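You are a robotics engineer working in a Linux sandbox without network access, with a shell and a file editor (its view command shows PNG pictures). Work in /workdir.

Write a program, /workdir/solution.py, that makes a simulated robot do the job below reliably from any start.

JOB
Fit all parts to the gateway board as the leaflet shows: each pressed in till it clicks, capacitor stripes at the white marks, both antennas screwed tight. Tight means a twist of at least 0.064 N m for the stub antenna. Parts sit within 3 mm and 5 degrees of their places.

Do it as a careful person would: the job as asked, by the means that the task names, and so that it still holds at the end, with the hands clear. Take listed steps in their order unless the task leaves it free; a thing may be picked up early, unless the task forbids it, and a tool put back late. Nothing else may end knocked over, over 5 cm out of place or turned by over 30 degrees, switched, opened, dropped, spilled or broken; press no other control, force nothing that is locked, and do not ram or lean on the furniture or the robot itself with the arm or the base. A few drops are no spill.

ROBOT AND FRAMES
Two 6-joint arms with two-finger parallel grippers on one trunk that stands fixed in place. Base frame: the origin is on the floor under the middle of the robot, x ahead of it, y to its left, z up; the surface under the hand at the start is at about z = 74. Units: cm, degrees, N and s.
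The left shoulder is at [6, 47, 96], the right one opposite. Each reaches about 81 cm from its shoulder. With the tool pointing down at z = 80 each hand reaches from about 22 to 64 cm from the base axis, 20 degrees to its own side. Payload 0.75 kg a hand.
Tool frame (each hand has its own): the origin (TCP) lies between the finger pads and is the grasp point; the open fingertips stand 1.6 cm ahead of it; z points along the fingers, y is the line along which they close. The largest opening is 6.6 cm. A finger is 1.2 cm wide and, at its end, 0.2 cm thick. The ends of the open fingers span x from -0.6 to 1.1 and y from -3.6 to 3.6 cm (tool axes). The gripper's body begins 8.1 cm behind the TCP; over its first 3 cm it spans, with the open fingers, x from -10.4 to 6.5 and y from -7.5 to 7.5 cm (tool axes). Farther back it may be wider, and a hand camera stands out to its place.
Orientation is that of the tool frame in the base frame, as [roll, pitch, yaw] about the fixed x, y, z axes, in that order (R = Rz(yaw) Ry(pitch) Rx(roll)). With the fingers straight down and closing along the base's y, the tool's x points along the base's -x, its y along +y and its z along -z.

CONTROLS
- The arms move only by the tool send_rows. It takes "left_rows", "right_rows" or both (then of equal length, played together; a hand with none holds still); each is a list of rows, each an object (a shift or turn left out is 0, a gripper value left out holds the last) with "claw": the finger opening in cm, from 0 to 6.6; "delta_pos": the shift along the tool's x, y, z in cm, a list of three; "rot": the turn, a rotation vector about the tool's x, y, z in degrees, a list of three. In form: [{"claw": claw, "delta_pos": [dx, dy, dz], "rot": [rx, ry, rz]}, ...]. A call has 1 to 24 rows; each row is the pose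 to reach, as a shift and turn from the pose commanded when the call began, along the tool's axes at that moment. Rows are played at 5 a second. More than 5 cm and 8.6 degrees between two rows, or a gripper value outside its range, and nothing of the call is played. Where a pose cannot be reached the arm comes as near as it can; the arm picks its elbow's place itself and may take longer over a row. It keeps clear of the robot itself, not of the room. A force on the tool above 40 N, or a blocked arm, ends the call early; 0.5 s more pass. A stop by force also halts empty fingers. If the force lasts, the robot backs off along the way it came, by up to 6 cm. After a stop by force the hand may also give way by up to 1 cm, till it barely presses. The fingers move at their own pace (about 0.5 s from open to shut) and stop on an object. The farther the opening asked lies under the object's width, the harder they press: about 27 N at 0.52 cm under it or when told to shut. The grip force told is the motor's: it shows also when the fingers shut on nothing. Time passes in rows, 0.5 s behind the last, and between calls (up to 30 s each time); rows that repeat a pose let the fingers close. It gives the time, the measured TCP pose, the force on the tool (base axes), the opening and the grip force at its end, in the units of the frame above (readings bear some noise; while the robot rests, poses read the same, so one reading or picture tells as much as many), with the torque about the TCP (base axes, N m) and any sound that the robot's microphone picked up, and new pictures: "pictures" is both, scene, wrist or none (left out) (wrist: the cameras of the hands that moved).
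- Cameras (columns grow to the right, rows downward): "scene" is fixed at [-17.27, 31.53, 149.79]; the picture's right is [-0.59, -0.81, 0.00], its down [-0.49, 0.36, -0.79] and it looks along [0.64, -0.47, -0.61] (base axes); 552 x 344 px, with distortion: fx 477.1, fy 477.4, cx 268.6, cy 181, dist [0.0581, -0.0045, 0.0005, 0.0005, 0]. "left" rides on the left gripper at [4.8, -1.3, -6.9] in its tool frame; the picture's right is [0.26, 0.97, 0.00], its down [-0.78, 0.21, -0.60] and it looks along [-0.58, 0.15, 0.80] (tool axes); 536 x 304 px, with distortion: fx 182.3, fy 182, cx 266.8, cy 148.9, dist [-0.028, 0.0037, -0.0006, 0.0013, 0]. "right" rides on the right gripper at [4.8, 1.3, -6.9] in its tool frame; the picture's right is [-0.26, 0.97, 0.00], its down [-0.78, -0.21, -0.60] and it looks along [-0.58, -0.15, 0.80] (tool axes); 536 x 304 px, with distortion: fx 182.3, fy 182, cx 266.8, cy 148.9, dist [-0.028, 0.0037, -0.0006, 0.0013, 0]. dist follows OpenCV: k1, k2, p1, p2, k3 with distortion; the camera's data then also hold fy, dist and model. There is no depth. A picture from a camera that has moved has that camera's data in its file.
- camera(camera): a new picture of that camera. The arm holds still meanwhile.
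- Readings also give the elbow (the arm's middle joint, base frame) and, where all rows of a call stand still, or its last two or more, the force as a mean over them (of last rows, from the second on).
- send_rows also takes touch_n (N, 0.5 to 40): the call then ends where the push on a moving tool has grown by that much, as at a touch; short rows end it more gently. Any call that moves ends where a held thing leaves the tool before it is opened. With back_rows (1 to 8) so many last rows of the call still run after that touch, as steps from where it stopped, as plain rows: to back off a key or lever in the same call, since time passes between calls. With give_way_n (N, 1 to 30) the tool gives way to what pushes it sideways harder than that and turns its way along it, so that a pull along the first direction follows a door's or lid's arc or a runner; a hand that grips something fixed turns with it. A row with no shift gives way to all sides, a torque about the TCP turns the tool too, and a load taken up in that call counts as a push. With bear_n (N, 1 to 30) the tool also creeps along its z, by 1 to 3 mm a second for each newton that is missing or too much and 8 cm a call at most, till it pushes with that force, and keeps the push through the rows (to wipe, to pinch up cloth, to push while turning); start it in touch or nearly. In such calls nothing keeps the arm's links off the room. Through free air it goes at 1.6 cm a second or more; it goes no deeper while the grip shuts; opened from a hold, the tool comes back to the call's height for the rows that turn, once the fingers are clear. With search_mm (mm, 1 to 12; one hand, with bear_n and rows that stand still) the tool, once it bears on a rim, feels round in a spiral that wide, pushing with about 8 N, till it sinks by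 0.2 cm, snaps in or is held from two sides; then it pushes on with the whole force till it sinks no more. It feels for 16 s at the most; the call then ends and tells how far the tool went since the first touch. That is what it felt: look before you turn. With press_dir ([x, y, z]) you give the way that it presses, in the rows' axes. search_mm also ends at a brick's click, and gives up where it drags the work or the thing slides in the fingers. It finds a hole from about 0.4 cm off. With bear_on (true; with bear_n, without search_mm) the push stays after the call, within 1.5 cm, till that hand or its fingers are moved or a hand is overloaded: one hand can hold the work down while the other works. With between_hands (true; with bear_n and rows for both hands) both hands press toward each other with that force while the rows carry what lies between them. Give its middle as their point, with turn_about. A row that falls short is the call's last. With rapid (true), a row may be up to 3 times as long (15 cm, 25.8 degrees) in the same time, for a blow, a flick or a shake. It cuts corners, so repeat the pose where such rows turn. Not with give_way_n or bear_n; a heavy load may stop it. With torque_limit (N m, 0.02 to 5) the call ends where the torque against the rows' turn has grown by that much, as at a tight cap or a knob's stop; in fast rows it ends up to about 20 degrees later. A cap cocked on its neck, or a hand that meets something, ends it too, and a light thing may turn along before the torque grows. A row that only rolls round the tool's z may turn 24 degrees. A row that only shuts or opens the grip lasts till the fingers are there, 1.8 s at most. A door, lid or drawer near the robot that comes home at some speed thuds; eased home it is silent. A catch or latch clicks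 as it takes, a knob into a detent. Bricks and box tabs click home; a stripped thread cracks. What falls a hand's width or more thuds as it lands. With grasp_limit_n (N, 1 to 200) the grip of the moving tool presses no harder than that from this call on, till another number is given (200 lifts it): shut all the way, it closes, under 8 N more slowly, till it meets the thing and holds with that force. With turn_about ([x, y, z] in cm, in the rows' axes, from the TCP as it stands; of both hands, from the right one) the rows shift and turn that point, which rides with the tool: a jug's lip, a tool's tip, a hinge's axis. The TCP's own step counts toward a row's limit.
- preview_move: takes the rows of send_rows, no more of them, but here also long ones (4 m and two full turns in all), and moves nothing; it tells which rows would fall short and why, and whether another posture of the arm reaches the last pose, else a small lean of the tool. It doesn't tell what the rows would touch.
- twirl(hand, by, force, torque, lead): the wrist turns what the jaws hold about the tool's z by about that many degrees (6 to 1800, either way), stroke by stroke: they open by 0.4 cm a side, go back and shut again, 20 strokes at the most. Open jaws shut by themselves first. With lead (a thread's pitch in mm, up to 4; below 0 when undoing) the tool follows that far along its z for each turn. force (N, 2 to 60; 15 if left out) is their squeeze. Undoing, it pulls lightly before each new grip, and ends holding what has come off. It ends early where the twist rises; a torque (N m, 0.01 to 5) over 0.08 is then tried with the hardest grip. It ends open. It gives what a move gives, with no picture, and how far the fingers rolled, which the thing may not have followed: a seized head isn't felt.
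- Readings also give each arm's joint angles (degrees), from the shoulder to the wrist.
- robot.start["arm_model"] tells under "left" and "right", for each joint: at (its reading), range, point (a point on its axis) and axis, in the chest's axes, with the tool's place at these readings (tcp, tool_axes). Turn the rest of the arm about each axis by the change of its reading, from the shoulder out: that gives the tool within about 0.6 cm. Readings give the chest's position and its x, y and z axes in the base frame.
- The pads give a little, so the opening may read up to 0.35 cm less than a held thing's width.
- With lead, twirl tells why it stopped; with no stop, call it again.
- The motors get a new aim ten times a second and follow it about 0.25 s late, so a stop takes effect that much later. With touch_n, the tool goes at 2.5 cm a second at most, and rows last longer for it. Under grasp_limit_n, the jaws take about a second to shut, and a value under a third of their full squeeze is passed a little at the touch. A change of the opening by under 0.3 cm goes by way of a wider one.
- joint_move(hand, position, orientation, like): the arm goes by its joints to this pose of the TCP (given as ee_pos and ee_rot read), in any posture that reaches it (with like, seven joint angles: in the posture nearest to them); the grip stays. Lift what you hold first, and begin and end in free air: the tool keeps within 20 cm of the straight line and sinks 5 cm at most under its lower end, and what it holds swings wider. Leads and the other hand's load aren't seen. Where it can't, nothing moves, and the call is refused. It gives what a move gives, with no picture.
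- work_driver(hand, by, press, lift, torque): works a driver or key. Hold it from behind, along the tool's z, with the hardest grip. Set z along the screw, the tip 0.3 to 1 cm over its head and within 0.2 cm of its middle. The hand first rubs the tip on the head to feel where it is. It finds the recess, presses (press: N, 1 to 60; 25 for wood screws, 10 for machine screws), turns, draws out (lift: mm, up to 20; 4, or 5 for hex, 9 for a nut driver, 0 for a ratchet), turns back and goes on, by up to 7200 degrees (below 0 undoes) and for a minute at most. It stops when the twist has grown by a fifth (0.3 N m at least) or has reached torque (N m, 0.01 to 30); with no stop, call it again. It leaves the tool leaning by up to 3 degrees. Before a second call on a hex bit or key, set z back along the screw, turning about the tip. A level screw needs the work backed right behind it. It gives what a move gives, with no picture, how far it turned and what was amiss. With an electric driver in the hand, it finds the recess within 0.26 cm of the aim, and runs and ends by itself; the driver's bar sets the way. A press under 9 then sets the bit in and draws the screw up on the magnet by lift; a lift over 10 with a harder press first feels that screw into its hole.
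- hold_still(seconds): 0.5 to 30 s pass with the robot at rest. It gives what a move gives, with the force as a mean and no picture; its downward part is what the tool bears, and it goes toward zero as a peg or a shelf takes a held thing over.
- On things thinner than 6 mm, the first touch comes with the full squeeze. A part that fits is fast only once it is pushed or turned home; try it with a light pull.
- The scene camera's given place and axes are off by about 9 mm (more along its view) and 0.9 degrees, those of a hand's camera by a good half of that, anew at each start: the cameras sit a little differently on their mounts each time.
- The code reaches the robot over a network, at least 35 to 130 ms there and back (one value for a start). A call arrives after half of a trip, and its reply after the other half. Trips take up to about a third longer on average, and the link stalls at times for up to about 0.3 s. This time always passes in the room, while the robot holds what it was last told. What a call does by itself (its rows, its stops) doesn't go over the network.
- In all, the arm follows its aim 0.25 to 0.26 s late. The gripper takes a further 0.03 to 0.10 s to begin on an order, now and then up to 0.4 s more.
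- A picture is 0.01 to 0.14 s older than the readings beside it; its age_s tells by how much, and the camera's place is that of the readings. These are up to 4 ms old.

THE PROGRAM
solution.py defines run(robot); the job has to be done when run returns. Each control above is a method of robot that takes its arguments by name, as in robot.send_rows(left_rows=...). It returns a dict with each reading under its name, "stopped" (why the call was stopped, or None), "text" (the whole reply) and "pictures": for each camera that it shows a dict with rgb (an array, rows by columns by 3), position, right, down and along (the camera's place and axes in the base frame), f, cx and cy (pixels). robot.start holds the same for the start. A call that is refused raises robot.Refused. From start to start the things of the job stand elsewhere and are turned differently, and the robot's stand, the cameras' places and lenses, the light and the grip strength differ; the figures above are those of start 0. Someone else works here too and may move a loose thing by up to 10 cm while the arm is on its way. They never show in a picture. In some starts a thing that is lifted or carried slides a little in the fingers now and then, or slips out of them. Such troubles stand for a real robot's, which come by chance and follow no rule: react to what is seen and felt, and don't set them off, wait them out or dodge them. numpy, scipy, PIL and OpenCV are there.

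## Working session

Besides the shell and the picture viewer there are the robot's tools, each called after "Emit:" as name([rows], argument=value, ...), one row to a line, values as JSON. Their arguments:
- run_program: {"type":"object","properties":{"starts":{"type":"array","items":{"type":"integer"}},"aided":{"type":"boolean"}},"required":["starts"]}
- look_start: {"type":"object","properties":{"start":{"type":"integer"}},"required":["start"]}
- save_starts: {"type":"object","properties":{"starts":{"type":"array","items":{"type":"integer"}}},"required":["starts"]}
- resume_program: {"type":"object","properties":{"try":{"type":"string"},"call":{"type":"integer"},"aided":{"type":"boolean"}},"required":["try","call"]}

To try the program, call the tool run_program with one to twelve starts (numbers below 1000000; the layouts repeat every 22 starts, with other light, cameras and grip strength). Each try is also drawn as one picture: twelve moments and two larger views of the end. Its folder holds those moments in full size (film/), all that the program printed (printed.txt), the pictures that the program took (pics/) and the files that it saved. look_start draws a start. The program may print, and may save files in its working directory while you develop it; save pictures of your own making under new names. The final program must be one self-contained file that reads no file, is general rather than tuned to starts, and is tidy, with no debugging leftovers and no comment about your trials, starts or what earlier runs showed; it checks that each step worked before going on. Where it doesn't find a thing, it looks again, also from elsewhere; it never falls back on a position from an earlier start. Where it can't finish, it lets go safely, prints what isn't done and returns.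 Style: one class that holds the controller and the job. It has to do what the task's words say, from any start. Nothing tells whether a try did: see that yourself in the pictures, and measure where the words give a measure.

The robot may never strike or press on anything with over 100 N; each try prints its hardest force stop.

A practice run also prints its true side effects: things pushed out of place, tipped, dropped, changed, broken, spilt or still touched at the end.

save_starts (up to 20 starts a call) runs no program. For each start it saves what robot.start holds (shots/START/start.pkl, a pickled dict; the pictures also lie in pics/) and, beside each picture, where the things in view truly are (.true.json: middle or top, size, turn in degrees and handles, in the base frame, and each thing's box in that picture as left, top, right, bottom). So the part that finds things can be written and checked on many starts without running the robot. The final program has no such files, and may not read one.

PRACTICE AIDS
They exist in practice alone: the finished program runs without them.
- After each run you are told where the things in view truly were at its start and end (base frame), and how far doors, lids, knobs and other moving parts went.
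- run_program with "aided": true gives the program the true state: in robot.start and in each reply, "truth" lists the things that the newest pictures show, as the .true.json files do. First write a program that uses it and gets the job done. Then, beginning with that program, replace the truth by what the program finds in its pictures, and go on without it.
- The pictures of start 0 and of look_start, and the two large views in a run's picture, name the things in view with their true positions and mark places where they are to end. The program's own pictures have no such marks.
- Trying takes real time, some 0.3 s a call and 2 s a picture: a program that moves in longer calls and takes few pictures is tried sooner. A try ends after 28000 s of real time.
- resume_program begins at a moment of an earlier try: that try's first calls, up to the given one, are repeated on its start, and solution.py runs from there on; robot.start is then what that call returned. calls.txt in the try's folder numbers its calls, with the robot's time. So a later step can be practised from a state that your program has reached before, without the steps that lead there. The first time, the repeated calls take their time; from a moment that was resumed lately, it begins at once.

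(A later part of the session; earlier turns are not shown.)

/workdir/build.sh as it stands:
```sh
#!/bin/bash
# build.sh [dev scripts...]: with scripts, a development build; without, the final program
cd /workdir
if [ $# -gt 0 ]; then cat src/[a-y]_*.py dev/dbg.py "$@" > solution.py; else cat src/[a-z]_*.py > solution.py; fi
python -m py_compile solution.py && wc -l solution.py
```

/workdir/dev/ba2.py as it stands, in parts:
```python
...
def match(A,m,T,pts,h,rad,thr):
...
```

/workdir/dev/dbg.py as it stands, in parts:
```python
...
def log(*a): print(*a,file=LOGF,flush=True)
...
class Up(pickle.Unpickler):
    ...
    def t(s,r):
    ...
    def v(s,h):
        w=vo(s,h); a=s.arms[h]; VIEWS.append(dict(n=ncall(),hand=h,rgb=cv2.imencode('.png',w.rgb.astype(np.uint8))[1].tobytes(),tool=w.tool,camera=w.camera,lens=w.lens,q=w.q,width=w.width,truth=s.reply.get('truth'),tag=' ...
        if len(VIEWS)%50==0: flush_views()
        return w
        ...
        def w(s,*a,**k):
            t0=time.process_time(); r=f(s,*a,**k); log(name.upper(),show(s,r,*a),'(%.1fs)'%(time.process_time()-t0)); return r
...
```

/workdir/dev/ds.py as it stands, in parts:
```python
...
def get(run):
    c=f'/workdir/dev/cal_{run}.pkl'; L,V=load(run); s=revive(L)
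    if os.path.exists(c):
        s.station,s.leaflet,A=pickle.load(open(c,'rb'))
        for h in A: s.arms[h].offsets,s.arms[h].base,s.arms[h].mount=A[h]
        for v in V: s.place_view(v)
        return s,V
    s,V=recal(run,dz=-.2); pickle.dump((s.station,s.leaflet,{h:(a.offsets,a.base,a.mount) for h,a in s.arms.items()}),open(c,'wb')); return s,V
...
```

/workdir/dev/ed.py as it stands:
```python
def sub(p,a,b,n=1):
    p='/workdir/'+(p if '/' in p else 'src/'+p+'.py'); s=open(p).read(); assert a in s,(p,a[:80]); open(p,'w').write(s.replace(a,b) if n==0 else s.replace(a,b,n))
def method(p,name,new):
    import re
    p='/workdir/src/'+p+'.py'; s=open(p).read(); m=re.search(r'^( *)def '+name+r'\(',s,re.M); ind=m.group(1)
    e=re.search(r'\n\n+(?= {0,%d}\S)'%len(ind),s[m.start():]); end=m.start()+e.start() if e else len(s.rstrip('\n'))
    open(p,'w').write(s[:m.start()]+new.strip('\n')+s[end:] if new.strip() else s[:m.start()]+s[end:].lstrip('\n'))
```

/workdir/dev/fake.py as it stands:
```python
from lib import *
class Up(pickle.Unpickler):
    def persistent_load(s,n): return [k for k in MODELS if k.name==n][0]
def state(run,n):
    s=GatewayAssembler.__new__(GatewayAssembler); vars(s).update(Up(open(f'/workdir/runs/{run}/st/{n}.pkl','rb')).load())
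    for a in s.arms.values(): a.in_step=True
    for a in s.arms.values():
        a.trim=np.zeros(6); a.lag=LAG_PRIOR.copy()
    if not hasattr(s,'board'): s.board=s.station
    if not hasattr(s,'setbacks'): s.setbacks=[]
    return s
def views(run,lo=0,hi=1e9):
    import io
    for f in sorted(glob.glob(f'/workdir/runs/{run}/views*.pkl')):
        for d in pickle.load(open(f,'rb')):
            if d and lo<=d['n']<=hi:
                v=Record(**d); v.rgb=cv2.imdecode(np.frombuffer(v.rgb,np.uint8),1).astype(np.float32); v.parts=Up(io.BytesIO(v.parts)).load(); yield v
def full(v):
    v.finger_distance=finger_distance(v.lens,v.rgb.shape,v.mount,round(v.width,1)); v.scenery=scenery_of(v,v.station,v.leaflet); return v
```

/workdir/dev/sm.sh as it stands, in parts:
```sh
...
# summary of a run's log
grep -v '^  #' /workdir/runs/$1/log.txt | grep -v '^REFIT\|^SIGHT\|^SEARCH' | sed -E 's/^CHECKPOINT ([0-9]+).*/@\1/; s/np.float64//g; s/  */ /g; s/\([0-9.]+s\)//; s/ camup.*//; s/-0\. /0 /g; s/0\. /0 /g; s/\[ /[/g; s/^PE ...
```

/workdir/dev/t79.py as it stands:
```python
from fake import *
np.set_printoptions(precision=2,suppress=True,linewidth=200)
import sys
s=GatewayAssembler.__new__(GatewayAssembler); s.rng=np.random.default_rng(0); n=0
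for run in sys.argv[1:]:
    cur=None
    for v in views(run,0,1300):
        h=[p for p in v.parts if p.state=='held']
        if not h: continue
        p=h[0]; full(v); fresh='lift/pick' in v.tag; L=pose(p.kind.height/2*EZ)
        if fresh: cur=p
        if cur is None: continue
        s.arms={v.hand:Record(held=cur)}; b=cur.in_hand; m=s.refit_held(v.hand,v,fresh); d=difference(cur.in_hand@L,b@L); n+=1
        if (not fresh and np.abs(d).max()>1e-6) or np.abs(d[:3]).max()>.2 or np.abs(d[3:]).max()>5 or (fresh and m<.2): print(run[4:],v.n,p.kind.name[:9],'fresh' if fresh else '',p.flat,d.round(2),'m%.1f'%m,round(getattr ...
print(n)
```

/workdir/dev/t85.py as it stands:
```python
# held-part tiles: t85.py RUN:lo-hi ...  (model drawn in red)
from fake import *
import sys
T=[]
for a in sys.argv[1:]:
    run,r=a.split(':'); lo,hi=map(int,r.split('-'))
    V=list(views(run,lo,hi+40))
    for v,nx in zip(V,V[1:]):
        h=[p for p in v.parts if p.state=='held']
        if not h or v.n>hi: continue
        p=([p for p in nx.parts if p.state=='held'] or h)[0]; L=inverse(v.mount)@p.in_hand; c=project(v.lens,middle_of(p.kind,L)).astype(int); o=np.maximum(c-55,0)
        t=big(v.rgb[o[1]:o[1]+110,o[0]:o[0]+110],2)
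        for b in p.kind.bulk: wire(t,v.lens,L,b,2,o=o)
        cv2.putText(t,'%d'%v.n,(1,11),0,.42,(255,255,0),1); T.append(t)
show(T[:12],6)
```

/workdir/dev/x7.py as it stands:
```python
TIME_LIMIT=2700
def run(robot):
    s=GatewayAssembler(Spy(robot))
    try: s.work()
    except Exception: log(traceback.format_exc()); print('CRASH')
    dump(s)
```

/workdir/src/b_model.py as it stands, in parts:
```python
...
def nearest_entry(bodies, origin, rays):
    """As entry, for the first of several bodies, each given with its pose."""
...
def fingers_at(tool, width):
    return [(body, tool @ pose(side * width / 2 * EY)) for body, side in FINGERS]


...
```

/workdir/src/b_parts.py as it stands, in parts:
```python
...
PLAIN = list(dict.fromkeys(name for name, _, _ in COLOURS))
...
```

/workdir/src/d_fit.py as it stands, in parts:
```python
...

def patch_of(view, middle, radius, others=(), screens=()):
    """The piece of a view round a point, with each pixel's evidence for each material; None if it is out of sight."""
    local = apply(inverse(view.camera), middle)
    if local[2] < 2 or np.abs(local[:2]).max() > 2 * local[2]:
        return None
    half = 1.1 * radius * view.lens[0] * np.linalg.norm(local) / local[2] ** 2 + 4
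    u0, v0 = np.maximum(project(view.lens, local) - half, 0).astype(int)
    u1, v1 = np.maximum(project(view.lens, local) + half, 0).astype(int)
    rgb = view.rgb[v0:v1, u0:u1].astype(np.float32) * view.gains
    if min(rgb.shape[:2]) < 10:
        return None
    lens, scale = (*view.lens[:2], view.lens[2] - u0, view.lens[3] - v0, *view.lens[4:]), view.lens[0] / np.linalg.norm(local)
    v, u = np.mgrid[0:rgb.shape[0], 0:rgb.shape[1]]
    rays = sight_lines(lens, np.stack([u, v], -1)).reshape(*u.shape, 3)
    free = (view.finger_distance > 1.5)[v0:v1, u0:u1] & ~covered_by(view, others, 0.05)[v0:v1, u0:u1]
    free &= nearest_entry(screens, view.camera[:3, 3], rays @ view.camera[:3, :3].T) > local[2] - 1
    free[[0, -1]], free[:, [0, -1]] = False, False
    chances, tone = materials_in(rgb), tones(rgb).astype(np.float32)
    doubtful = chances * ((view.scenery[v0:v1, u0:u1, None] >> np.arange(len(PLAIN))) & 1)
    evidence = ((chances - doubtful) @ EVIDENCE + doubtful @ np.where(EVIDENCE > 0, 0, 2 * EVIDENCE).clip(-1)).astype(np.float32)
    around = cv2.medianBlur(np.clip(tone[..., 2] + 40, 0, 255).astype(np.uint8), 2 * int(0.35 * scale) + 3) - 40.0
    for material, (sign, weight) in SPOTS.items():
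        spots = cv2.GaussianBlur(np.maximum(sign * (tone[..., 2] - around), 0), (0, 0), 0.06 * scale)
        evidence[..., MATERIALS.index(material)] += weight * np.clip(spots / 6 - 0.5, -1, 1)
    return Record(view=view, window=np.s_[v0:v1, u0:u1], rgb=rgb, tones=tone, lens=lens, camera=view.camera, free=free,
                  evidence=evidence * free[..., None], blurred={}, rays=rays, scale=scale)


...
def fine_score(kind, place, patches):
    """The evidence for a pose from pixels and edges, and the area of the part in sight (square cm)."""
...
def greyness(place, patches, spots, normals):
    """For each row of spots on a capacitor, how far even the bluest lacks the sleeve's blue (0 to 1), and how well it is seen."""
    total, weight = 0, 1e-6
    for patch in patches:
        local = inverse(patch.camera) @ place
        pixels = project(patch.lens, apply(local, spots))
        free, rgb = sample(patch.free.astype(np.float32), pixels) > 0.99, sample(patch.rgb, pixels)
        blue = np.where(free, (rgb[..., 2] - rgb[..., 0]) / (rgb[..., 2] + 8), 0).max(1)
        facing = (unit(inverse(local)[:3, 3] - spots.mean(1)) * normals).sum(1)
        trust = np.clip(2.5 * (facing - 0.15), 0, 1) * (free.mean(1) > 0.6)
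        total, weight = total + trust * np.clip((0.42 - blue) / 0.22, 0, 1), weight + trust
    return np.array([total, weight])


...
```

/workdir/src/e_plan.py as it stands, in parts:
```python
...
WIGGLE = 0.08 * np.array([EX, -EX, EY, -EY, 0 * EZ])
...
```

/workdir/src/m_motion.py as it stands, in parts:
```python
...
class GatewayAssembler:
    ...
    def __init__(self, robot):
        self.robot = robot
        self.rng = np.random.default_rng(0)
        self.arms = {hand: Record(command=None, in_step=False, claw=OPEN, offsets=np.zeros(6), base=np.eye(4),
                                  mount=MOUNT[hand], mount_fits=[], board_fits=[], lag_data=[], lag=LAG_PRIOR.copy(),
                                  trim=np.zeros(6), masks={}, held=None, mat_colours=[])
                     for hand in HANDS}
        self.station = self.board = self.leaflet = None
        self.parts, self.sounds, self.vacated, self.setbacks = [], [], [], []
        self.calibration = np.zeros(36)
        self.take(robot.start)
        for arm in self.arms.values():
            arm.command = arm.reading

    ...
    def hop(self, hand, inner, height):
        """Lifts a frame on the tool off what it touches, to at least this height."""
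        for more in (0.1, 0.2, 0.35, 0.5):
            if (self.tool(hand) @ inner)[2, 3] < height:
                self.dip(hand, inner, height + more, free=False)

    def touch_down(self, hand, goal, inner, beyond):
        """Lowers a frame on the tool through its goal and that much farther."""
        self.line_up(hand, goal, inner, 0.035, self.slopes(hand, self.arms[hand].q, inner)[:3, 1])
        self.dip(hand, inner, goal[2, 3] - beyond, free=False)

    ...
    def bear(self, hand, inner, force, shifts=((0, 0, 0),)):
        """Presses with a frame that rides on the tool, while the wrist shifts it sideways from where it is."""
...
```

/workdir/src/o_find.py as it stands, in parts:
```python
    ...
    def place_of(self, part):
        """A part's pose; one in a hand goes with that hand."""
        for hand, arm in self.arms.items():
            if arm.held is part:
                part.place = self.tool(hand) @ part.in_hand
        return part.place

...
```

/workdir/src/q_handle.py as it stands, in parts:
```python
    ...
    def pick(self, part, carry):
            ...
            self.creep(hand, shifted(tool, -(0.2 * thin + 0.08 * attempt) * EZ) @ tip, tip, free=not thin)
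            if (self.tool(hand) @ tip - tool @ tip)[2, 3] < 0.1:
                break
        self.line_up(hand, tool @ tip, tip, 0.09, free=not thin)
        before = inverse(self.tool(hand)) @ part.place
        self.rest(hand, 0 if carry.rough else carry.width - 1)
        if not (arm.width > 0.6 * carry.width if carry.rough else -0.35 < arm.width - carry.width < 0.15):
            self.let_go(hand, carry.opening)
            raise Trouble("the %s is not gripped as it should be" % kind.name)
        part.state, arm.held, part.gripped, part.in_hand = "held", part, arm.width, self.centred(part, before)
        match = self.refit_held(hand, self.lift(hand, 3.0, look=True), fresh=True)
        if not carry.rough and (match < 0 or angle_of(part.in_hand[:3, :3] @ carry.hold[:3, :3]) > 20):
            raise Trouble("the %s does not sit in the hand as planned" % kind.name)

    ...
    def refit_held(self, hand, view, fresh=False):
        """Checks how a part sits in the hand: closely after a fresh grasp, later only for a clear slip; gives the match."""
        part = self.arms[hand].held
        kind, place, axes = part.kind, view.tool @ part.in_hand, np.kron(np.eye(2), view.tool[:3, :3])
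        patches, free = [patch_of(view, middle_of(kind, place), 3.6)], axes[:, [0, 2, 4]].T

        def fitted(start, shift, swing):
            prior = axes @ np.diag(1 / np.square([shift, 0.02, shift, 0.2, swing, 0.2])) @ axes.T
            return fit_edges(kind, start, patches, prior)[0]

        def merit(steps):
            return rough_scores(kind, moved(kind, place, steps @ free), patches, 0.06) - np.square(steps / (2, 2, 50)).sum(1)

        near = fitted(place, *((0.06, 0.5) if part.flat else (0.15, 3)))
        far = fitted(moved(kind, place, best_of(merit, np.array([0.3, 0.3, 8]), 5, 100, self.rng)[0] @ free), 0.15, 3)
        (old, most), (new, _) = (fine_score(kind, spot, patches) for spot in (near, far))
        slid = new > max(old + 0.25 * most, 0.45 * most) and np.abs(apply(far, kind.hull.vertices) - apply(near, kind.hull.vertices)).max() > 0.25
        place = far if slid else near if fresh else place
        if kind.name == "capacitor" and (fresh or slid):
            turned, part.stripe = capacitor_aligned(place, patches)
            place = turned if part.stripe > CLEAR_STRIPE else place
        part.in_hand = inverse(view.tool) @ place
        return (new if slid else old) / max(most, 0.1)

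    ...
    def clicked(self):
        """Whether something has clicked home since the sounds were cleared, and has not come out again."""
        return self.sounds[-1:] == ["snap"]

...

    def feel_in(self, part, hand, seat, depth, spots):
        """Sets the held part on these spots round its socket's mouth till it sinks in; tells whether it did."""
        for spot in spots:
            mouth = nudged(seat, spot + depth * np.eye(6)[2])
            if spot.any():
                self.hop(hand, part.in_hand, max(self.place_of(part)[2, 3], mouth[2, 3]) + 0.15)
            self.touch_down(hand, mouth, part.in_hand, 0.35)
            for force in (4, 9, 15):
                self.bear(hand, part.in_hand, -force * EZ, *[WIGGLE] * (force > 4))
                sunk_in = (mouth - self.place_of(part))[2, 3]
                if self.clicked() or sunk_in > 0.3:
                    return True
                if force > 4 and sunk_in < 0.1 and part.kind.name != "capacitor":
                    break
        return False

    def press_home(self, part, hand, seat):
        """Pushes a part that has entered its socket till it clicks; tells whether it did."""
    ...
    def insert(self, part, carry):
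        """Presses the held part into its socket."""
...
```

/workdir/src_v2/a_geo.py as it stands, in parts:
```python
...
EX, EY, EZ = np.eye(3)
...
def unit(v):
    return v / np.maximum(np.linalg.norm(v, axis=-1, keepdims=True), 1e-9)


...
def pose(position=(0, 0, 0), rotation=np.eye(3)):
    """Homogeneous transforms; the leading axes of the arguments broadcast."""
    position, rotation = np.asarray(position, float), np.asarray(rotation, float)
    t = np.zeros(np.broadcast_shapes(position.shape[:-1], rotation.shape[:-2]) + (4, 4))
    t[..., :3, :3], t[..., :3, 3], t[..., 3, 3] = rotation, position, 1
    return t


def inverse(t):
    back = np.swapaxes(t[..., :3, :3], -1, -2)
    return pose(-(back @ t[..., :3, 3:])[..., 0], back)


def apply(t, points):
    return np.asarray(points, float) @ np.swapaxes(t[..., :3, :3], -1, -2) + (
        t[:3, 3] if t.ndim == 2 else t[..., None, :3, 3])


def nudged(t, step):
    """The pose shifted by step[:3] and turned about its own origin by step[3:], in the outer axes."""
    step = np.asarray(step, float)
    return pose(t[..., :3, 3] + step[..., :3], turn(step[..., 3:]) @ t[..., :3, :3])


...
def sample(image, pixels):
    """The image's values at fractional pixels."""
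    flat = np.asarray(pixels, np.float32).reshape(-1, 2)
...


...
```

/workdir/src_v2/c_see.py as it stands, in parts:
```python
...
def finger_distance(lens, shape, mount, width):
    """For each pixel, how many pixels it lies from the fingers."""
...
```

View /workdir/v/a.png

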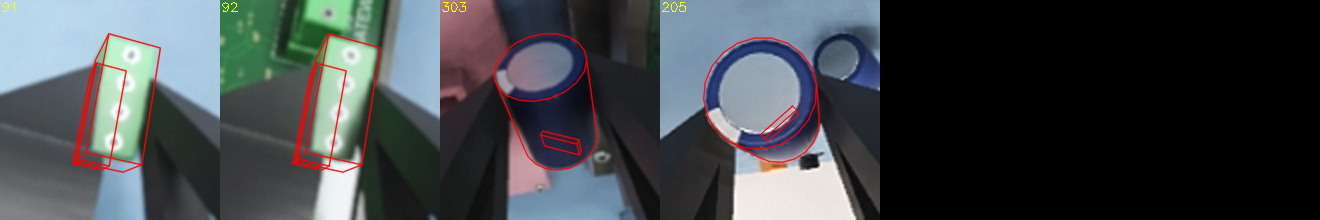

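```bash
cd /workdir; cat > /tmp/e6.py <<'EOF'
import sys; sys.path.insert(0,'/workdir/dev')
from ed import *
sub('d_fit','others=(), screens=()):','others=(), screens=(), doubts=PLAIN):')
sub('d_fit','''np.arange(len(PLAIN))) & 1)
''','''np.arange(len(PLAIN))) & np.isin(PLAIN, doubts))
''')
sub('d_fit','''blue = np.where(free, (rgb[..., 2] - rgb[..., 0]) / (rgb[..., 2] + 8), 0).max(1)''','''blue = np.sort(np.where(free, (rgb[..., 2] - rgb[..., 0]) / (rgb[..., 2] + 8), 0))[:, -2]''')
sub('d_fit','how far even the bluest lacks','how far all but one lack')
method('q_handle','centred','''
    def centred(self, hand, part, in_hand):
        """A part's pose in the hand once the fingers have squared it up."""
        faces = part.kind.bulk[0].planes[:, :3] @ in_hand[:3, :3].T
        closing = faces[faces[:, 1].argmax()]
        if part.kind.cylinder and abs(in_hand[1, 2]) < 0.7:
            closing = unit(EY - in_hand[1, 2] * in_hand[:3, 2])
        middle = pose(part.kind.bulk[0].vertices.mean(0))
        shift = np.median(self.arms[hand].grip_middles) - (in_hand @ middle)[1, 3]
        return nudged(in_hand @ middle, np.r_[shift * EY, np.degrees(np.cross(closing, EY))]) @ inverse(middle)
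''')
sub('q_handle','self.centred(part, before)','self.centred(hand, part, before)')
sub('m_motion','held=None, mat_colours=[])','held=None, mat_colours=[], grip_middles=[0, 0])')
sub('q_handle','''3.6)], axes[:, [0, 2, 4]].T''','''3.6, doubts=["green"])], axes[:, [0, 2, 4]].T''')
sub('q_handle','[shift, 0.02, shift, 0.2, swing, 0.2]','[shift, 0.07, shift, 0.2, swing, 0.2]')
sub('q_handle','''        part.in_hand = inverse(view.tool) @ place
''','''        if fresh and part.flat and old > 0.7 * most:
            self.arms[hand].grip_middles.append(apply(inverse(view.tool) @ near, kind.bulk[0].vertices.mean(0))[1])
        part.in_hand = self.centred(hand, part, inverse(view.tool) @ place)
''')
method('q_handle','feel_in','''
    def feel_in(self, part, hand, seat, depth, spots):
        """Sets the held part on these spots round its socket's mouth till it sinks in; tells whether it did."""
        for spot in spots:
            mouth, depths = nudged(seat, spot + depth * np.eye(6)[2]), []
            if spot.any():
                self.hop(hand, part.in_hand, max(self.place_of(part)[2, 3], mouth[2, 3]) + 0.15)
            self.touch_down(hand, mouth, part.in_hand, 0.35)
            for force in (4, 9, 15, 20):
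                self.bear(hand, part.in_hand, -force * EZ, *[WIGGLE] * (force > 4))
                depths.append((mouth - self.place_of(part))[2, 3])
                if self.clicked() or depths[-1] > 0.3:
                    return True
                if force > 9 and depths[-1] < depths[0] + 0.12:
                    break
        return False
''')
sub('dev/fake.py',"a.trim=np.zeros(6);","a.trim=np.zeros(6); a.grip_middles=getattr(a,'grip_middles',[0,0]);")
sub('dev/t79.py',"s.arms={v.hand:Record(held=cur)}","s.arms={v.hand:Record(held=cur,grip_middles=GM.setdefault((run,v.hand),[0,0]))}")
sub('dev/t79.py',"n=0\n","n=0; GM={}\n")
sub('dev/t79.py',"or (fresh and m<.2):","or (fresh and (m<.2 or 0<getattr(cur,'stripe',0)<.55)):")
sub('dev/t79.py',"print(n)","print(n,{k:(np.median(g).round(2),np.std(g).round(2)) for k,g in GM.items()})")
sub('dev/t79.py',"views(run,0,1300)","views(run,0,400 if '021' in run else 999)")
EOF
python /tmp/e6.py; cd dev; python t79.py 024_start3 024_start4 024_start7 024_start9 021_start5 021_start12 2>&1 | sed 's/  */ /g; s/\b0\././g; s/np.float64//g' | head -30; grep -B9 "PRESS_HOME antenna False" ../runs/024_start9/log.txt | cut -c1-130 | sed 's/  */ /g; s/\b0\././g'
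```

```text
start3 175 capacitor fresh True [-.05 -. -.07 6.02 -.14 -.01] m0.9 .77
start3 191 capacitor fresh True [-.01 .01 -.06 2.61 -.01 1.5 ] m0.9 .39
start3 205 capacitor fresh True [-.07 .01 -.02 . .33 -. ] m0.8 .25
start4 165 capacitor fresh False [ .01 -. -.04 -.01 .36 -15. ] m1.0 .63
start4 303 capacitor fresh True [ -.03 . -.04 -43.46 .05 11.69] m0.7 .66
start4 320 capacitor fresh True [-.08 -. -.01 . .03 . ] m1.0 .24
start7 381 capacitor fresh True [-.01 .04 -.01 -. -.08 . ] m0.8 .15
start9 135 capacitor fresh True [ .01 -. .01 -. .03 -. ] m1.0 .22
start9 149 capacitor fresh True [ . -. .01 -6.37 .08 6.35] m0.7 .8
start5 176 long can True [ -1.03 . -1.71 . -60.21 -. ] m3.6 0
start5 177 long can True [ .3 . -1.18 . -27.3 . ] m1.3 0
start12 376 3-way plu True [ .75 . -.27 -. 32.47 . ] m1.1 0
180 {('024_start3', 'right'): ((.01), (.01)), ('024_start3', 'left'): ((.0), (.0)), ('024_start4', 'right'): ((.0), (.03)), ('024_start4', 'left'): ((.0), (.03)), ('024_start7', 'right'): ((.04), (.02)), ('024_start7', 'left'): ((.07), (.08)), ('024_start9', 'right'): ((-.0), (.01)), ('021_start5', 'right'): ((.02), (.01)), ('021_start12', 'right'): ((-.01), (.02)), ('021_start12', 'left'): ((.0), (.01))}
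 #292 t689.0 creep/line_up r* [ 6. 12.09 1.79] rv [-.1 -.7 90. ] F [ 6. 5. -1.] w 1.08 21.5 
 #293 t690.0 dip/touch_down r* [ 5.86 11.87 1.14] rv [-.2 .1 90.1] F [-11. -8. 5.] w 1.08 21.4 
 #294 t691.1 bear/feel_in r* [ 5.88 11.89 1.11] rv [-.3 -. 90.1] F [ 8. 6. 10.] w 1.08 21.7 
 #295 t692.9 bear/feel_in r* [ 5.92 11.88 1.06] rv [-.5 .2 90.2] F [ 6. 5. 16.] w 1.08 21.6 
 #296 t694.7 bear/feel_in r* [ 5.92 12.05 .44] rv [-.6 .1 90.4] F [12. 9. 17.] w 1.08 21.6 
FEEL_IN antenna True off [ .04 .1 -.06 -.43 -.21 .33] depth .70 (.0s)
 #297 t695.6 creep/press_home r* [ 5.93 12.06 .57] rv [-.6 .3 90.4] F [-7. -3. 1.] w 1.08 21.7 
 #298 t696.6 bear/press_home r* [ 5.94 12.09 .48] rv [-.6 .5 90.4] F [-11. -7. 9.] w 1.08 21.3 
 #299 t697.5 rest/press_home r* [ 5.89 12.02 .81] rv [-.7 .7 90.3] F [-17. -13. -1.] w 1.09 22.0 
PRESS_HOME antenna False off [ .02 .07 .31 -.93 .09 .27] (.0s)
```

```bash
cd /workdir/dev; python t85.py 024_start3:191-191 024_start4:320-320 024_start7:381-381 024_start9:135-135 021_start5:176-177 && echo ok
```

```text
ok
```

View /workdir/v/a.png

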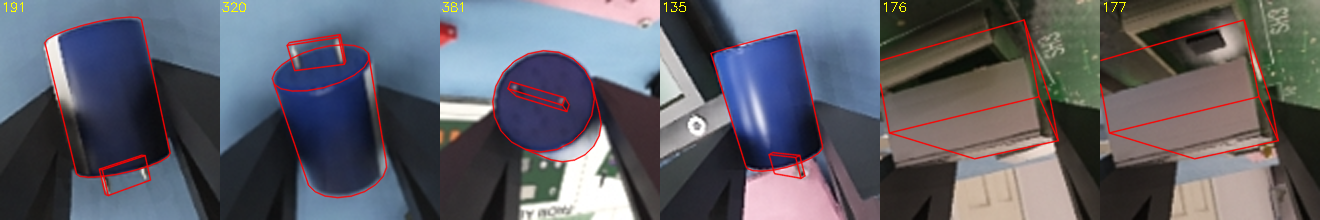

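```bash
cd /workdir; cat > /tmp/e7.py <<'EOF'
import sys; sys.path.insert(0,'/workdir/dev')
from ed import *
sub('d_fit','''        blue = np.sort(''','''        eye, fingers = patch.camera[:3, 3], fingers_at(patch.view.tool, patch.view.width)
        before_fingers = nearest_entry(fingers, eye, apply(place, spots) - eye) > 1
        free |= before_fingers & (sample(patch.view.finger_distance[patch.window], pixels) < 2)
        blue = np.sort(''')
sub('q_handle','''        (old, most), (new, _) = (fine_score(kind, spot, patches) for spot in (near, far))
''','''        (old, most), (new, more) = (fine_score(kind, spot, patches) for spot in (near, far))
        new *= min(most / max(more, 0.1), 1)
''')
EOF
python /tmp/e7.py; cd dev; python t79.py 024_start3 024_start4 2>&1 | sed 's/  */ /g; s/\b0\././g; s/np.float64//g' | head; cd ..; cat > dev/sm2.sh <<'EOF'
#!/bin/bash
# one-line-per-run digest: order of events
for r in "$@"; do echo "== $r"; python3 - /workdir/runs/$r/log.txt <<'PY'
import sys,re
n=0; out=[]; spots=0
for l in open(sys.argv[1]):
    m=re.match(r'  #(\d+) t(\S+) (\S+)',l)
    if m:
        n=int(m[1]); t=m[2]; spots+=m[3].startswith('dip/touch_down')
        if 'pop' in l: out.append(f'POP@{n}')
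        if 'thud' in l: out.append(f'thud@{n}')
        if 'crack' in l: out.append(f'CRACK@{n}')
    elif l.startswith('TROUBLE'): out.append(f'\n  !{n} {l[8:70].strip()};')
    elif l.startswith('PRESS_HOME'): out.append(f"{''.join(w[:3] for w in l.split(' off')[0].split()[1:3] if w not in('True','False'))}@{n}{'' if spots<2 else 'x%d'%spots}{'' if 'True' in l else '(NO CLICK)'}"); spots=0
    elif l.startswith('PRESS_TOP'): out.append(l.strip()[:50]); spots=0
    elif l.startswith('PLAN_SNATCH'): out.append('snatch' if 'NONE' not in l else 'nosnatch')
    elif l.startswith('SEARCH'): out.append(f'search@{n}')
    elif l.startswith('PLAN_STROKES'): out.append('screw'+l.split("'")[3][0])
    elif l.startswith(('Traceback','real')) or 'Error' in l: out.append(l.strip()[:90])
print(' '.join(out),'END',n,t)
PY
done
EOF
chmod +x dev/sm2.sh; dev/sm2.sh 024_start7; ./build.sh dev/x7.py
```

```text
start4 320 capacitor fresh True [-.08 -. -.01 -3. .03 -.01] m1.0 .49
50 {('024_start3', 'right'): ((.01), (.01)), ('024_start3', 'left'): ((.0), (.0)), ('024_start4', 'right'): ((.0), (.03)), ('024_start4', 'left'): ((.0), (.03))}
== 024_start7
5-wplu@78 
  !256 the 4-way plug does not go into J2; 4-wplu@285x22 3-wplu@311 cap@368 cap@429 orarad@455 purrad@520 ant@544 screwr END 621 1125.9
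2585 solution.py
```

Emit:
run_program(starts=[0,2,5,12], aided=true)

```text
start 0: the program ran to its end; ended at 2706 s after 1479 calls; force stops 2, the hardest at 40 N; side effects: none; picture: runs/025_start0/film.png
truly, at the start (base frame, cm): medium shield can middle [53.1, 21.1, 74.9], turned 135.0 degrees; small shield can middle [39.7, -47.1, 74.6], turned 29.0 degrees; long shield can middle [44.9, 11.1, 75.0], turned -87.0 degrees; heat sink middle [61.7, -70.5, 75.4], turned -7.0 degrees; heat sink middle [27.8, -9.3, 75.0], turned -2.0 degrees; blade fuse middle [55.2, -55.4, 74.7], turned -122.0 degrees; blade fuse middle [57.4, -8.4, 74.6], turned -84.0 degrees; three-way terminal plug middle [66.3, -35.7, 75.2], turned 34.0 degrees; four-way terminal plug middle [68.8, -16.6, 75.2], turned -12.0 degrees; five-way terminal plug middle [46.3, -75.4, 75.2], turned 38.0 degrees; plug-in relay middle [34.9, 0.2, 75.7], turned 88.0 degrees; plug-in relay middle [29.4, -61.6, 75.7], turned 65.0 degrees; plug-in relay middle [33.6, -20.5, 75.7], turned 96.0 degrees; capacitor middle [66.4, -48.9, 75.1], turned -135.0 degrees; capacitor middle [33.8, -40.4, 75.1], turned -65.0 degrees; radio card middle [65.9, -59.2, 74.8], turned 134.0 degrees
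truly, at the end (base frame, cm): medium shield can middle [58.5, -19.0, 77.5], turned -90.0 degrees; small shield can middle [58.8, -24.2, 77.2], turned 90.0 degrees; long shield can middle [58.8, -30.2, 77.2], turned -90.0 degrees; heat sink middle [53.0, -21.2, 77.9], turned 90.0 degrees; heat sink middle [53.0, -26.6, 77.9], turned 90.0 degrees; blade fuse middle [47.4, -26.6, 77.8], turned -90.0 degrees; blade fuse middle [47.4, -29.2, 77.8], turned -90.0 degrees; three-way terminal plug middle [46.9, -13.4, 78.0], turned -89.0 degrees; four-way terminal plug middle [47.0, -17.5, 77.9], turned -89.0 degrees; five-way terminal plug middle [47.0, -22.3, 77.9], turned -90.0 degrees; plug-in relay middle [47.4, -34.6, 78.5], turned -90.0 degrees; plug-in relay middle [35.8, -30.3, 75.7], turned -10.0 degrees; plug-in relay middle [47.4, -32.0, 78.5], turned -90.0 degrees; capacitor middle [66.4, -48.9, 75.1], turned -135.0 degrees; capacitor middle [33.8, -40.4, 75.1], turned -65.0 degrees; radio card middle [65.9, -59.2, 74.8], turned 134.0 degrees
Not done: medium can in SH1, relay in K3, capacitor in C1, capacitor in C2, orange radio card in M1, purple radio card in M2, antenna in ANT1, antenna in ANT2.
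t 2705.7 seated 11

start 2: the program ran to its end; ended at 2951 s after 1952 calls; force stops 0; side effects: none; picture: runs/025_start2/film.png
truly, at the start (base frame, cm): medium shield can middle [36.1, 17.8, 74.6], turned -134.0 degrees; small shield can middle [46.8, -54.0, 75.1], turned 144.0 degrees; long shield can middle [27.5, 2.3, 74.6], turned -160.0 degrees; heat sink middle [34.5, -59.7, 75.0], turned 116.0 degrees; heat sink middle [61.9, -13.0, 75.0], turned 52.0 degrees; blade fuse middle [60.6, -38.3, 74.2], turned 34.0 degrees; blade fuse middle [52.1, -13.4, 74.6], turned -59.0 degrees; three-way terminal plug middle [33.6, -27.6, 75.2], turned -117.0 degrees; four-way terminal plug middle [50.8, -2.2, 75.7], turned 89.0 degrees; five-way terminal plug middle [66.3, -66.8, 75.2], turned -57.0 degrees; plug-in relay middle [51.0, 18.7, 75.7], turned 62.0 degrees; plug-in relay middle [29.8, -76.5, 75.7], turned 0.0 degrees; plug-in relay middle [44.7, 11.0, 76.3], turned 179.0 degrees; capacitor middle [57.2, -61.6, 75.6], turned -26.0 degrees; capacitor middle [51.4, -53.3, 75.6], turned -14.0 degrees; radio card middle [51.1, -47.4, 75.3], turned 80.0 degrees
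truly, at the end (base frame, cm): medium shield can middle [53.8, -24.0, 77.2], turned 90.0 degrees; small shield can middle [53.8, -29.2, 77.2], turned 180.0 degrees; long shield can middle [53.8, -35.2, 77.2], turned -90.0 degrees; heat sink middle [48.0, -31.6, 77.9], turned -90.0 degrees; heat sink middle [48.0, -26.2, 77.9], turned 89.0 degrees; blade fuse middle [42.4, -31.6, 77.9], turned -90.0 degrees; blade fuse middle [42.3, -34.2, 77.9], turned -90.0 degrees; three-way terminal plug middle [41.9, -18.4, 77.9], turned -90.0 degrees; four-way terminal plug middle [41.9, -22.5, 77.9], turned -90.0 degrees; five-way terminal plug middle [41.9, -27.3, 77.9], turned -90.0 degrees; plug-in relay middle [42.3, -42.2, 78.5], turned -90.0 degrees; plug-in relay middle [42.4, -37.0, 78.5], turned 90.0 degrees; plug-in relay middle [42.3, -39.6, 78.6], turned 90.0 degrees; capacitor middle [47.9, -18.1, 77.9], turned -90.0 degrees; capacitor middle [31.3, -5.2, 75.1], turned -111.0 degrees; radio card middle [51.1, -47.4, 75.3], turned 80.0 degrees
Not done: capacitor in C2, orange radio card in M1, purple radio card in M2, antenna in ANT1, antenna in ANT2.
t 2950.7 seated 14

start 5: the program ran to its end; ended at 2828 s after 2080 calls; force stops 0; side effects: none; picture: runs/025_start5/film.png
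truly, at the start (base frame, cm): medium shield can middle [69.8, -26.5, 74.6], turned -134.0 degrees; small shield can middle [51.0, -79.6, 75.1], turned 122.0 degrees; long shield can middle [68.3, -11.6, 74.6], turned 27.0 degrees; heat sink middle [66.4, -83.6, 75.0], turned 139.0 degrees; heat sink middle [30.1, -21.0, 75.0], turned 88.0 degrees; blade fuse middle [25.9, -62.5, 74.2], turned -50.0 degrees; blade fuse middle [42.6, -28.2, 74.6], turned -13.0 degrees; three-way terminal plug middle [70.0, -36.4, 75.2], turned 76.0 degrees; four-way terminal plug middle [38.0, -14.1, 75.2], turned -117.0 degrees; five-way terminal plug middle [58.9, -68.4, 75.7], turned -129.0 degrees; plug-in relay middle [51.0, -1.3, 76.2], turned 72.0 degrees; plug-in relay middle [41.2, -82.8, 75.7], turned -106.0 degrees; plug-in relay middle [54.9, 14.1, 75.7], turned -67.0 degrees; capacitor middle [65.1, -63.6, 75.1], turned -10.0 degrees; capacitor middle [55.9, -58.6, 76.2], turned -45.0 degrees; radio card middle [30.2, -74.7, 74.6], turned -112.0 degrees
truly, at the end (base frame, cm): medium shield can middle [58.8, -29.0, 77.2], turned -90.0 degrees; small shield can middle [58.8, -34.2, 77.2], turned -90.0 degrees; long shield can middle [58.8, -40.2, 77.2], turned 89.0 degrees; heat sink middle [53.0, -31.2, 77.9], turned 90.0 degrees; heat sink middle [33.9, -30.4, 75.0], turned 150.0 degrees; blade fuse middle [25.9, -62.5, 74.2], turned -50.0 degrees; blade fuse middle [42.6, -28.2, 74.6], turned -13.0 degrees; three-way terminal plug middle [70.0, -36.4, 75.2], turned 76.0 degrees; four-way terminal plug middle [38.0, -14.1, 75.2], turned -117.0 degrees; five-way terminal plug middle [58.9, -68.4, 75.7], turned -129.0 degrees; plug-in relay middle [51.0, -1.3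, 76.2], turned 72.0 degrees; plug-in relay middle [41.2, -82.8, 75.7], turned -106.0 degrees; plug-in relay middle [54.9, 14.1, 75.7], turned -67.0 degrees; capacitor middle [65.1, -63.6, 75.1], turned -10.0 degrees; capacitor middle [55.9, -58.6, 76.2], turned -45.0 degrees; radio card middle [30.2, -74.7, 74.6], turned -112.0 degrees
Not done: heat sink in U1, heat sink in U2, red fuse in F1, blue fuse in F2, 3-way plug in J1, 4-way plug in J2, 5-way plug in J3, relay in K1, relay in K2, relay in K3, capacitor in C1, capacitor in C2, orange radio card in M1, purple radio card in M2, antenna in ANT1, antenna in ANT2.
t 2827.5 seated 3

start 12: the program ran to its end; ended at 2715 s after 1469 calls; force stops 1, the hardest at 45 N; side effects: none; picture: runs/025_start12/film.png
truly, at the start (base frame, cm): medium shield can middle [46.0, 19.6, 75.1], turned -47.0 degrees; small shield can middle [61.7, -29.3, 74.6], turned -33.0 degrees; long shield can middle [53.2, 15.1, 75.1], turned -46.0 degrees; heat sink middle [27.4, -21.4, 75.0], turned -155.0 degrees; heat sink middle [31.1, 7.6, 75.0], turned 180.0 degrees; blade fuse middle [45.8, -31.9, 74.7], turned 82.0 degrees; blade fuse middle [37.5, 8.8, 74.2], turned -35.0 degrees; three-way terminal plug middle [34.1, -16.9, 75.2], turned 20.0 degrees; four-way terminal plug middle [57.9, 23.1, 75.7], turned 174.0 degrees; five-way terminal plug middle [33.8, -28.4, 75.2], turned -136.0 degrees; plug-in relay middle [30.8, 27.3, 75.7], turned 178.0 degrees; plug-in relay middle [49.2, -39.2, 76.2], turned 50.0 degrees; plug-in relay middle [30.2, -10.8, 75.7], turned 63.0 degrees; capacitor middle [51.8, -35.8, 75.6], turned -82.0 degrees; capacitor middle [53.2, -29.8, 75.6], turned 0.0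 degrees; radio card middle [54.6, -45.3, 75.1], turned -166.0 degrees
truly, at the end (base frame, cm): medium shield can middle [53.8, -4.0, 77.2], turned -90.0 degrees; small shield can middle [53.8, -9.2, 77.2], turned -89.0 degrees; long shield can middle [53.8, -15.2, 77.2], turned -90.0 degrees; heat sink middle [48.0, -6.2, 77.9], turned 90.0 degrees; heat sink middle [48.0, -11.6, 77.9], turned 90.0 degrees; blade fuse middle [28.7, -34.6, 74.2], turned -89.0 degrees; blade fuse middle [42.4, -14.2, 77.8], turned 90.0 degrees; three-way terminal plug middle [41.9, 1.6, 77.9], turned -88.0 degrees; four-way terminal plug middle [41.9, -2.5, 78.0], turned -90.0 degrees; five-way terminal plug middle [41.9, -7.4, 77.9], turned -90.0 degrees; plug-in relay middle [42.4, -19.6, 78.5], turned -90.0 degrees; plug-in relay middle [42.4, -17.0, 78.5], turned 90.0 degrees; plug-in relay middle [42.4, -22.2, 78.5], turned -90.0 degrees; capacitor middle [51.0, 6.9, 75.1], turned 90.0 degrees; capacitor middle [32.5, -27.2, 75.1], turned 170.0 degrees; radio card middle [54.6, -45.3, 75.1], turned -166.0 degrees
Not done: red fuse in F1, capacitor in C2, orange radio card in M1, purple radio card in M2, antenna in ANT1, antenna in ANT2.
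t 2714.7 seated 13
```

```bash
cd /workdir; dev/sm2.sh 025_start0 025_start2 025_start5 025_start12 | sed 's/ as it should be//; s/the //g' | tr -d '\n' | sed 's/==/\n==/g; s/  */ /g'
```

```text
== 025_start0smacan@67 loncan@110 medcan@159(NO CLICK) medcan@176(NO CLICK) medcan@191(NO CLICK) !208 right arm was stopped: stopped in row 2 (right hand): the; !214 medium can has been moved; search@225 search@228 search@233 search@237 search@242 search@245 search@248 search@279 search@282 search@286 search@331 search@340 search@346 search@352 search@389 search@430 heasin@455x2 heasin@479 !509 red fuse does not sit in hand as planned; snatch blufus@558 redfus@585 5-wplu@607 3-wplu@633 snatch 4-wplu@674 rel@701 rel@748x3 rel@774(NO CLICK) rel@789(NO CLICK) !806 right arm was stopped: stopped in row 1 (right hand): the; !812 relay has been moved; rel@845x2(NO CLICK) !847 right hand cannot reach its goal; rel@879(NO CLICK) rel@893(NO CLICK) rel@906(NO CLICK) !908 relay does not go into K3; rel@939(NO CLICK) rel@952(NO CLICK) rel@965(NO CLICK) !967 relay does not go into K3; rel@997(NO CLICK) rel@1009(NO CLICK) rel@1021(NO CLICK) !1023 relay does not go into K3; rel@1051(NO CLICK) rel@1064(NO CLICK) rel@1077(NO CLICK) !1079 relay does not go into K3; rel@1109(NO CLICK) rel@1121(NO CLICK) rel@1134(NO CLICK) !1136 relay does not go into K3; rel@1164(NO CLICK) rel@1177(NO CLICK) rel@1189(NO CLICK) !1191 relay does not go into K3; rel@1220(NO CLICK) rel@1233(NO CLICK) rel@1245(NO CLICK) !1247 relay does not go into K3; rel@1275(NO CLICK) rel@1288(NO CLICK) rel@1301(NO CLICK) !1303 relay does not go into K3; rel@1332(NO CLICK) rel@1345(NO CLICK) rel@1357(NO CLICK) !1359 relay does not go into K3; rel@1386(NO CLICK) rel@1399(NO CLICK) rel@1412(NO CLICK) !1414 relay does not go into K3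; rel@1442(NO CLICK) rel@1455(NO CLICK) rel@1467(NO CLICK) !1469 relay does not go into K3; real 3475.3194496631622 cpu 271.486836219 mem 308 END 1479 2705.7
== 025_start2loncan@67 medcan@107 smacan@138 heasin@159 heasin@180 blufus@226 search@242 search@248 search@250 search@255 redfus@293 5-wplu@323(NO CLICK) PRESS_TOP ('5-way plug', True, ['snap']) (0.2s) 3-wplu@359 4-wplu@388 rel@413 rel@439 rel@481 cap@561x5(NO CLICK) PRESS_TOP ('capacitor', True, ['snap']) (0.3s) !797 capacitor does not go into C2; !1033 capacitor does not go into C2; !1251 capacitor does not go into C2; !1475 capacitor does not go into C2; !1722 capacitor does not go into C2; !1944 capacitor does not go into C2; real 5089.484087228775 cpu 233.574238116 mem 337 END 1952 2950.7
== 025_start5loncan@66 smacan@91 search@129 search@159 medcan@181 heasin@205 POP@206 !209 heat sink has been moved; !401 heat sink does not go into U1; !583 heat sink does not go into U1; !775 heat sink does not go into U1; !967 heat sink does not go into U1; !1184 heat sink does not go into U1; !1404 heat sink does not go into U1; !1626 heat sink does not go into U1; !1852 heat sink does not go into U1; !2073 heat sink does not go into U1; real 3765.801471710205 cpu 136.719296976 mem 251 END 2080 2827.5
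== 025_start12smacan@72 loncan@111 medcan@150 heasin@172 heasin@196 !221 blue fuse has been moved; snatch !268 red fuse has been moved; search@274 !287 red fuse does not sit in hand as planned; snatch !314 red fuse has been moved; search@319 !329 red fuse does not sit in hand as planned; snatch !359 red fuse has been moved; search@364 !376 red fuse does not sit in hand as planned; snatch !405 red fuse has been moved; search@410 search@441 search@445 !454 right arm was stopped: stopped in row 13 (right hand): the; !468 red fuse does not sit in hand as planned; search@481 search@486 blufus@510 search@518 3-wplu@543 5-wplu@567 4-wplu@593 rel@618 rel@656 rel@679 cap@764x4 !791 capacitor does not sit in hand as planned; POP@897 !1021 capacitor does not go into C2; !1240 capacitor does not go into C2; !1461 capacitor does not go into C2; real 3954.2065663337708 cpu 227.044588407 mem 289 END 1469 2714.7
```

```bash
cd /workdir; f() { sed 's/  */ /g; s/\b0\././g; s/(.\?.\?\..s)//'; }; grep -E "^PLAN capac" runs/025_start2/log.txt | cut -c1-200 | f | head -8; cat dev/cl.sh | head -5; dev/cl.sh 025_start2 553 562 110 | f;  dev/cl.sh 025_start2 604 630 110 | f
```

```text
PLAN capacitor [ 57.6 -61.3 75.6] up[-.04 -1. . ] m0.96 ex -> right None more1 slant 17>15 w2.18+1.4 tip[-.06 .23 2.1 ] y[-.97 -.26 . ] camup -.0>.0 
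PLAN capacitor [ 32.7 -30.1 75.1] up[ .55 -.84 . ] m0.95 ex -> right C1 more0 slant 46>45 w2.15+1.4 tip[-.08 .08 1.74] y[.71 .71 . ] camup -.7>.7 
PLAN capacitor [ 51.6 -53. 75.5] up[ .97 -.24 . ] m0.91 ex -> right C2 more0 slant 47>45 w2.17+1.4 tip[-.1 .06 1.74] y[.5 .87 . ] camup -.7>.7 
PLAN capacitor [ 32.7 -30.9 75. ] up[ .99 -.13 . ] m0.95 ex -> right None more1 slant 7>15 w2.18+1.4 tip[-.23 .06 2.1 ] y[.26 .97 . ] camup .0>.0 
PLAN capacitor [ 32.5 -30. 75. ] up[ .73 -.68 . ] m1.10 ex -> right C2 more0 slant 45>45 w2.15+1.4 tip[-.25 .25 1.74] y[.71 .71 . ] camup -.7>.7 
PLAN capacitor [ 31.8 -28.9 75.1] up[ .71 -.71 . ] m0.95 ex -> right C2 more0 slant 45>45 w2.15+1.4 tip[-.25 .25 1.74] y[.71 .71 . ] camup -.7>.7 
PLAN capacitor [ 32.6 -30.1 75. ] up[ .7 -.72 . ] m1.03 ex -> right C2 more0 slant 45>45 w2.15+1.4 tip[-.25 .25 1.74] y[.71 .71 . ] camup -.7>.7 
PLAN capacitor [ 33. -30.5 75. ] up[ .96 -.28 . ] m1.02 ex -> right None more1 slant 1>15 w2.18+1.4 tip[-.23 .06 2.1 ] y[-.26 -.97 . ] camup -.0>-.0 
#!/bin/bash
# cl.sh RUN from to: the calls' log
awk -v a=$2 -v b=$3 '/^  #/{n=substr($1,2)+0} n>=a&&n<=b' /workdir/runs/$1/log.txt | sed -E 's/np.float64//g; s/  */ /g; s/-0\. /0 /g; s/\. / /g; s/\.\]/]/g; s/\[ /[/g; s/ t[0-9.]+ / /; s/array//; s/\([0-9.]+s\)//' | cut -c1-${4:-170}
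 #553 bear/feel_in r* [0 11.91 -.28] rv [4.1 3.3 -2.3] F [-7 -2 12] w 2.0 27.4 
FEEL_IN capacitor True off [-.04 -.37 .28 4.07 3.37 -2.28] depth .60 
 #554 creep/press_home r* [0 11.92 -.28] rv [4.1 3.3 -2.2] F [-10 -3 6] w 2.0 26.3 
 #555 bear/press_home r* [0 11.92 -.29] rv [4.5 3.6 -2.5] F [-9 -3 12] w 2.0 26.3 
 #556 bear/press_home r* [.01 11.91 -.3 ] rv [4.5 3.8 -2.5] F [4 0 15] w 2.0 26.7 
 #557 bear/press_home r* [.01 11.91 -.3 ] rv [4.5 3.8 -2.5] F [-8 -2 22] w 2.0 27.0 
 #558 bear/press_home r* [.02 11.9 -.31] rv [4.4 3.8 -2.5] F [-10 -2 25] w 2.0 27.0 
 #559 bear/press_home r* [.04 11.92 -.33] rv [4.4 3.8 -2.5] F [-5 -1 27] w 2.0 26.7 
 #560 bear/press_home r* [.04 11.91 -.36] rv [4.2 3.8 -2.5] F [-1 0 33] w 2.0 26.8 
 #561 rest/press_home r* [.02 11.93 -.36] rv [4.3 3.6 -2.5] F [16 5 -3] w 2.0 26.5 
PRESS_HOME capacitor False off [-.02 -.35 .2 4.28 3.74 -2.53] 
 #562 rest/stands_in r* [.02 11.94 -.36] rv [4.3 3.6 -2.5] F [15 5 -4] w 2.0 26.8 
REFIT .19 [0 0 0 0 0 0] .6974549278726168
STANDS_IN True 
 #604 creep/line_up r* [.28 9.79 .39] rv [1 .5 -.9] F [13 4 -4] w 2.06 28.9 
 #605 creep/line_up r* [.07 9.75 .55] rv [1 1.2 -.6] F [-4 -1 -1] w 2.06 29.6 
 #606 creep/line_up r* [.27 9.86 .32] rv [1 .7 -1.3] F [16 5 -4] w 2.06 29.4 
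 #607 dip/touch_down r* [.13 9.79 -.07] rv [1 1.3 -1.4] F [-13 -4 6] w 2.06 29.5 
 #608 bear/feel_in r* [.13 9.8 -.08] rv [1.1 1.3 -1.4] F [1 1 6] w 2.06 29.4 
 #609 bear/feel_in r* [.1 9.81 -.08] rv [1.6 1.9 -1.8] F [4 1 12] w 2.06 29.6 
 #610 bear/feel_in r* [.06 9.82 -.11] rv [2.5 2.4 -2.3] F [1 0 16] w 2.06 29.3 
 #611 dip/hop r* [.26 9.86 .44] rv [2.5 1.8 -2.2] F [11 3 -6] w 2.06 29.1 
 #612 creep/line_up r* [.21 9.64 .35] rv [2.4 1.5 -1.3] F [5 2 -2] w 2.06 29.0 
 #613 creep/line_up r* [.22 9.67 .38] rv [2.3 1.6 -1.7] F [-4 0 -2] w 2.06 29.0 
 #614 creep/line_up r* [.28 9.85 .42] rv [2.9 1.4 -1.8] F [8 3 -3] w 2.06 29.3 
 #615 creep/line_up r* [.28 9.74 .36] rv [2.6 1.3 -1.5] F [-2 0 -1] w 2.06 29.7 
 #616 dip/touch_down r* [.09 9.66 -.08] rv [2.5 1.9 -1.5] F [-15 -5 5] w 2.06 29.0 
 #617 bear/feel_in r* [.07 9.66 -.08] rv [2.5 2 -1.5] F [-2 -2 8] w 2.06 29.5 
 #618 bear/feel_in r* [.03 9.66 -.09] rv [3 2.5 -2 ] F [-6 -4 13] w 2.06 29.4 
 #619 bear/feel_in r* [.01 9.67 -.08] rv [3.8 3.2 -2.4] F [-6 -3 18] w 2.06 29.2 
 #620 dip/hop r* [.11 9.64 .37] rv [3.7 2.7 -2.4] F [8 2 -6] w 2.06 29.2 
 #621 creep/line_up r* [.14 9.66 .3 ] rv [.5 1.2 -.7] F [-3 -2 -4] w 2.06 28.8 
 #622 creep/line_up r* [.34 9.74 .05] rv [.8 .5 -.7] F [16 4 -5] w 2.06 29.8 
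 #623 creep/line_up r* [.22 9.67 .14] rv [.6 .8 -.7] F [6 2 -2] w 2.06 29.1 
 #624 creep/line_up r* [.22 9.83 .22] rv [1.1 .9 -.7] F [3 1 -2] w 2.06 29.0 
 #625 dip/touch_down r* [.13 9.77 -.08] rv [1 1.3 -.6] F [-16 -5 5] w 2.06 29.3 
 #626 bear/feel_in r* [.11 9.77 -.09] rv [1.3 1.5 -.8] F [-13 -4 8] w 2.06 28.8 
 #627 bear/feel_in r* [.1 9.8 -.1] rv [1.7 2 -1.1] F [-7 -2 14] w 2.06 29.1 
 #628 bear/feel_in r* [.09 9.83 -.09] rv [2.6 2.6 -1.6] F [0 0 18] w 2.06 29.7 
 #629 dip/hop r* [.27 9.83 .24] rv [2.7 2.3 -1.5] F [0 1 -5] w 2.06 29.0 
 #630 creep/line_up r* [.4 9.88 .63] rv [3 2.1 -1.3] F [-2 -1 -4] w 2.06 29.8 
```

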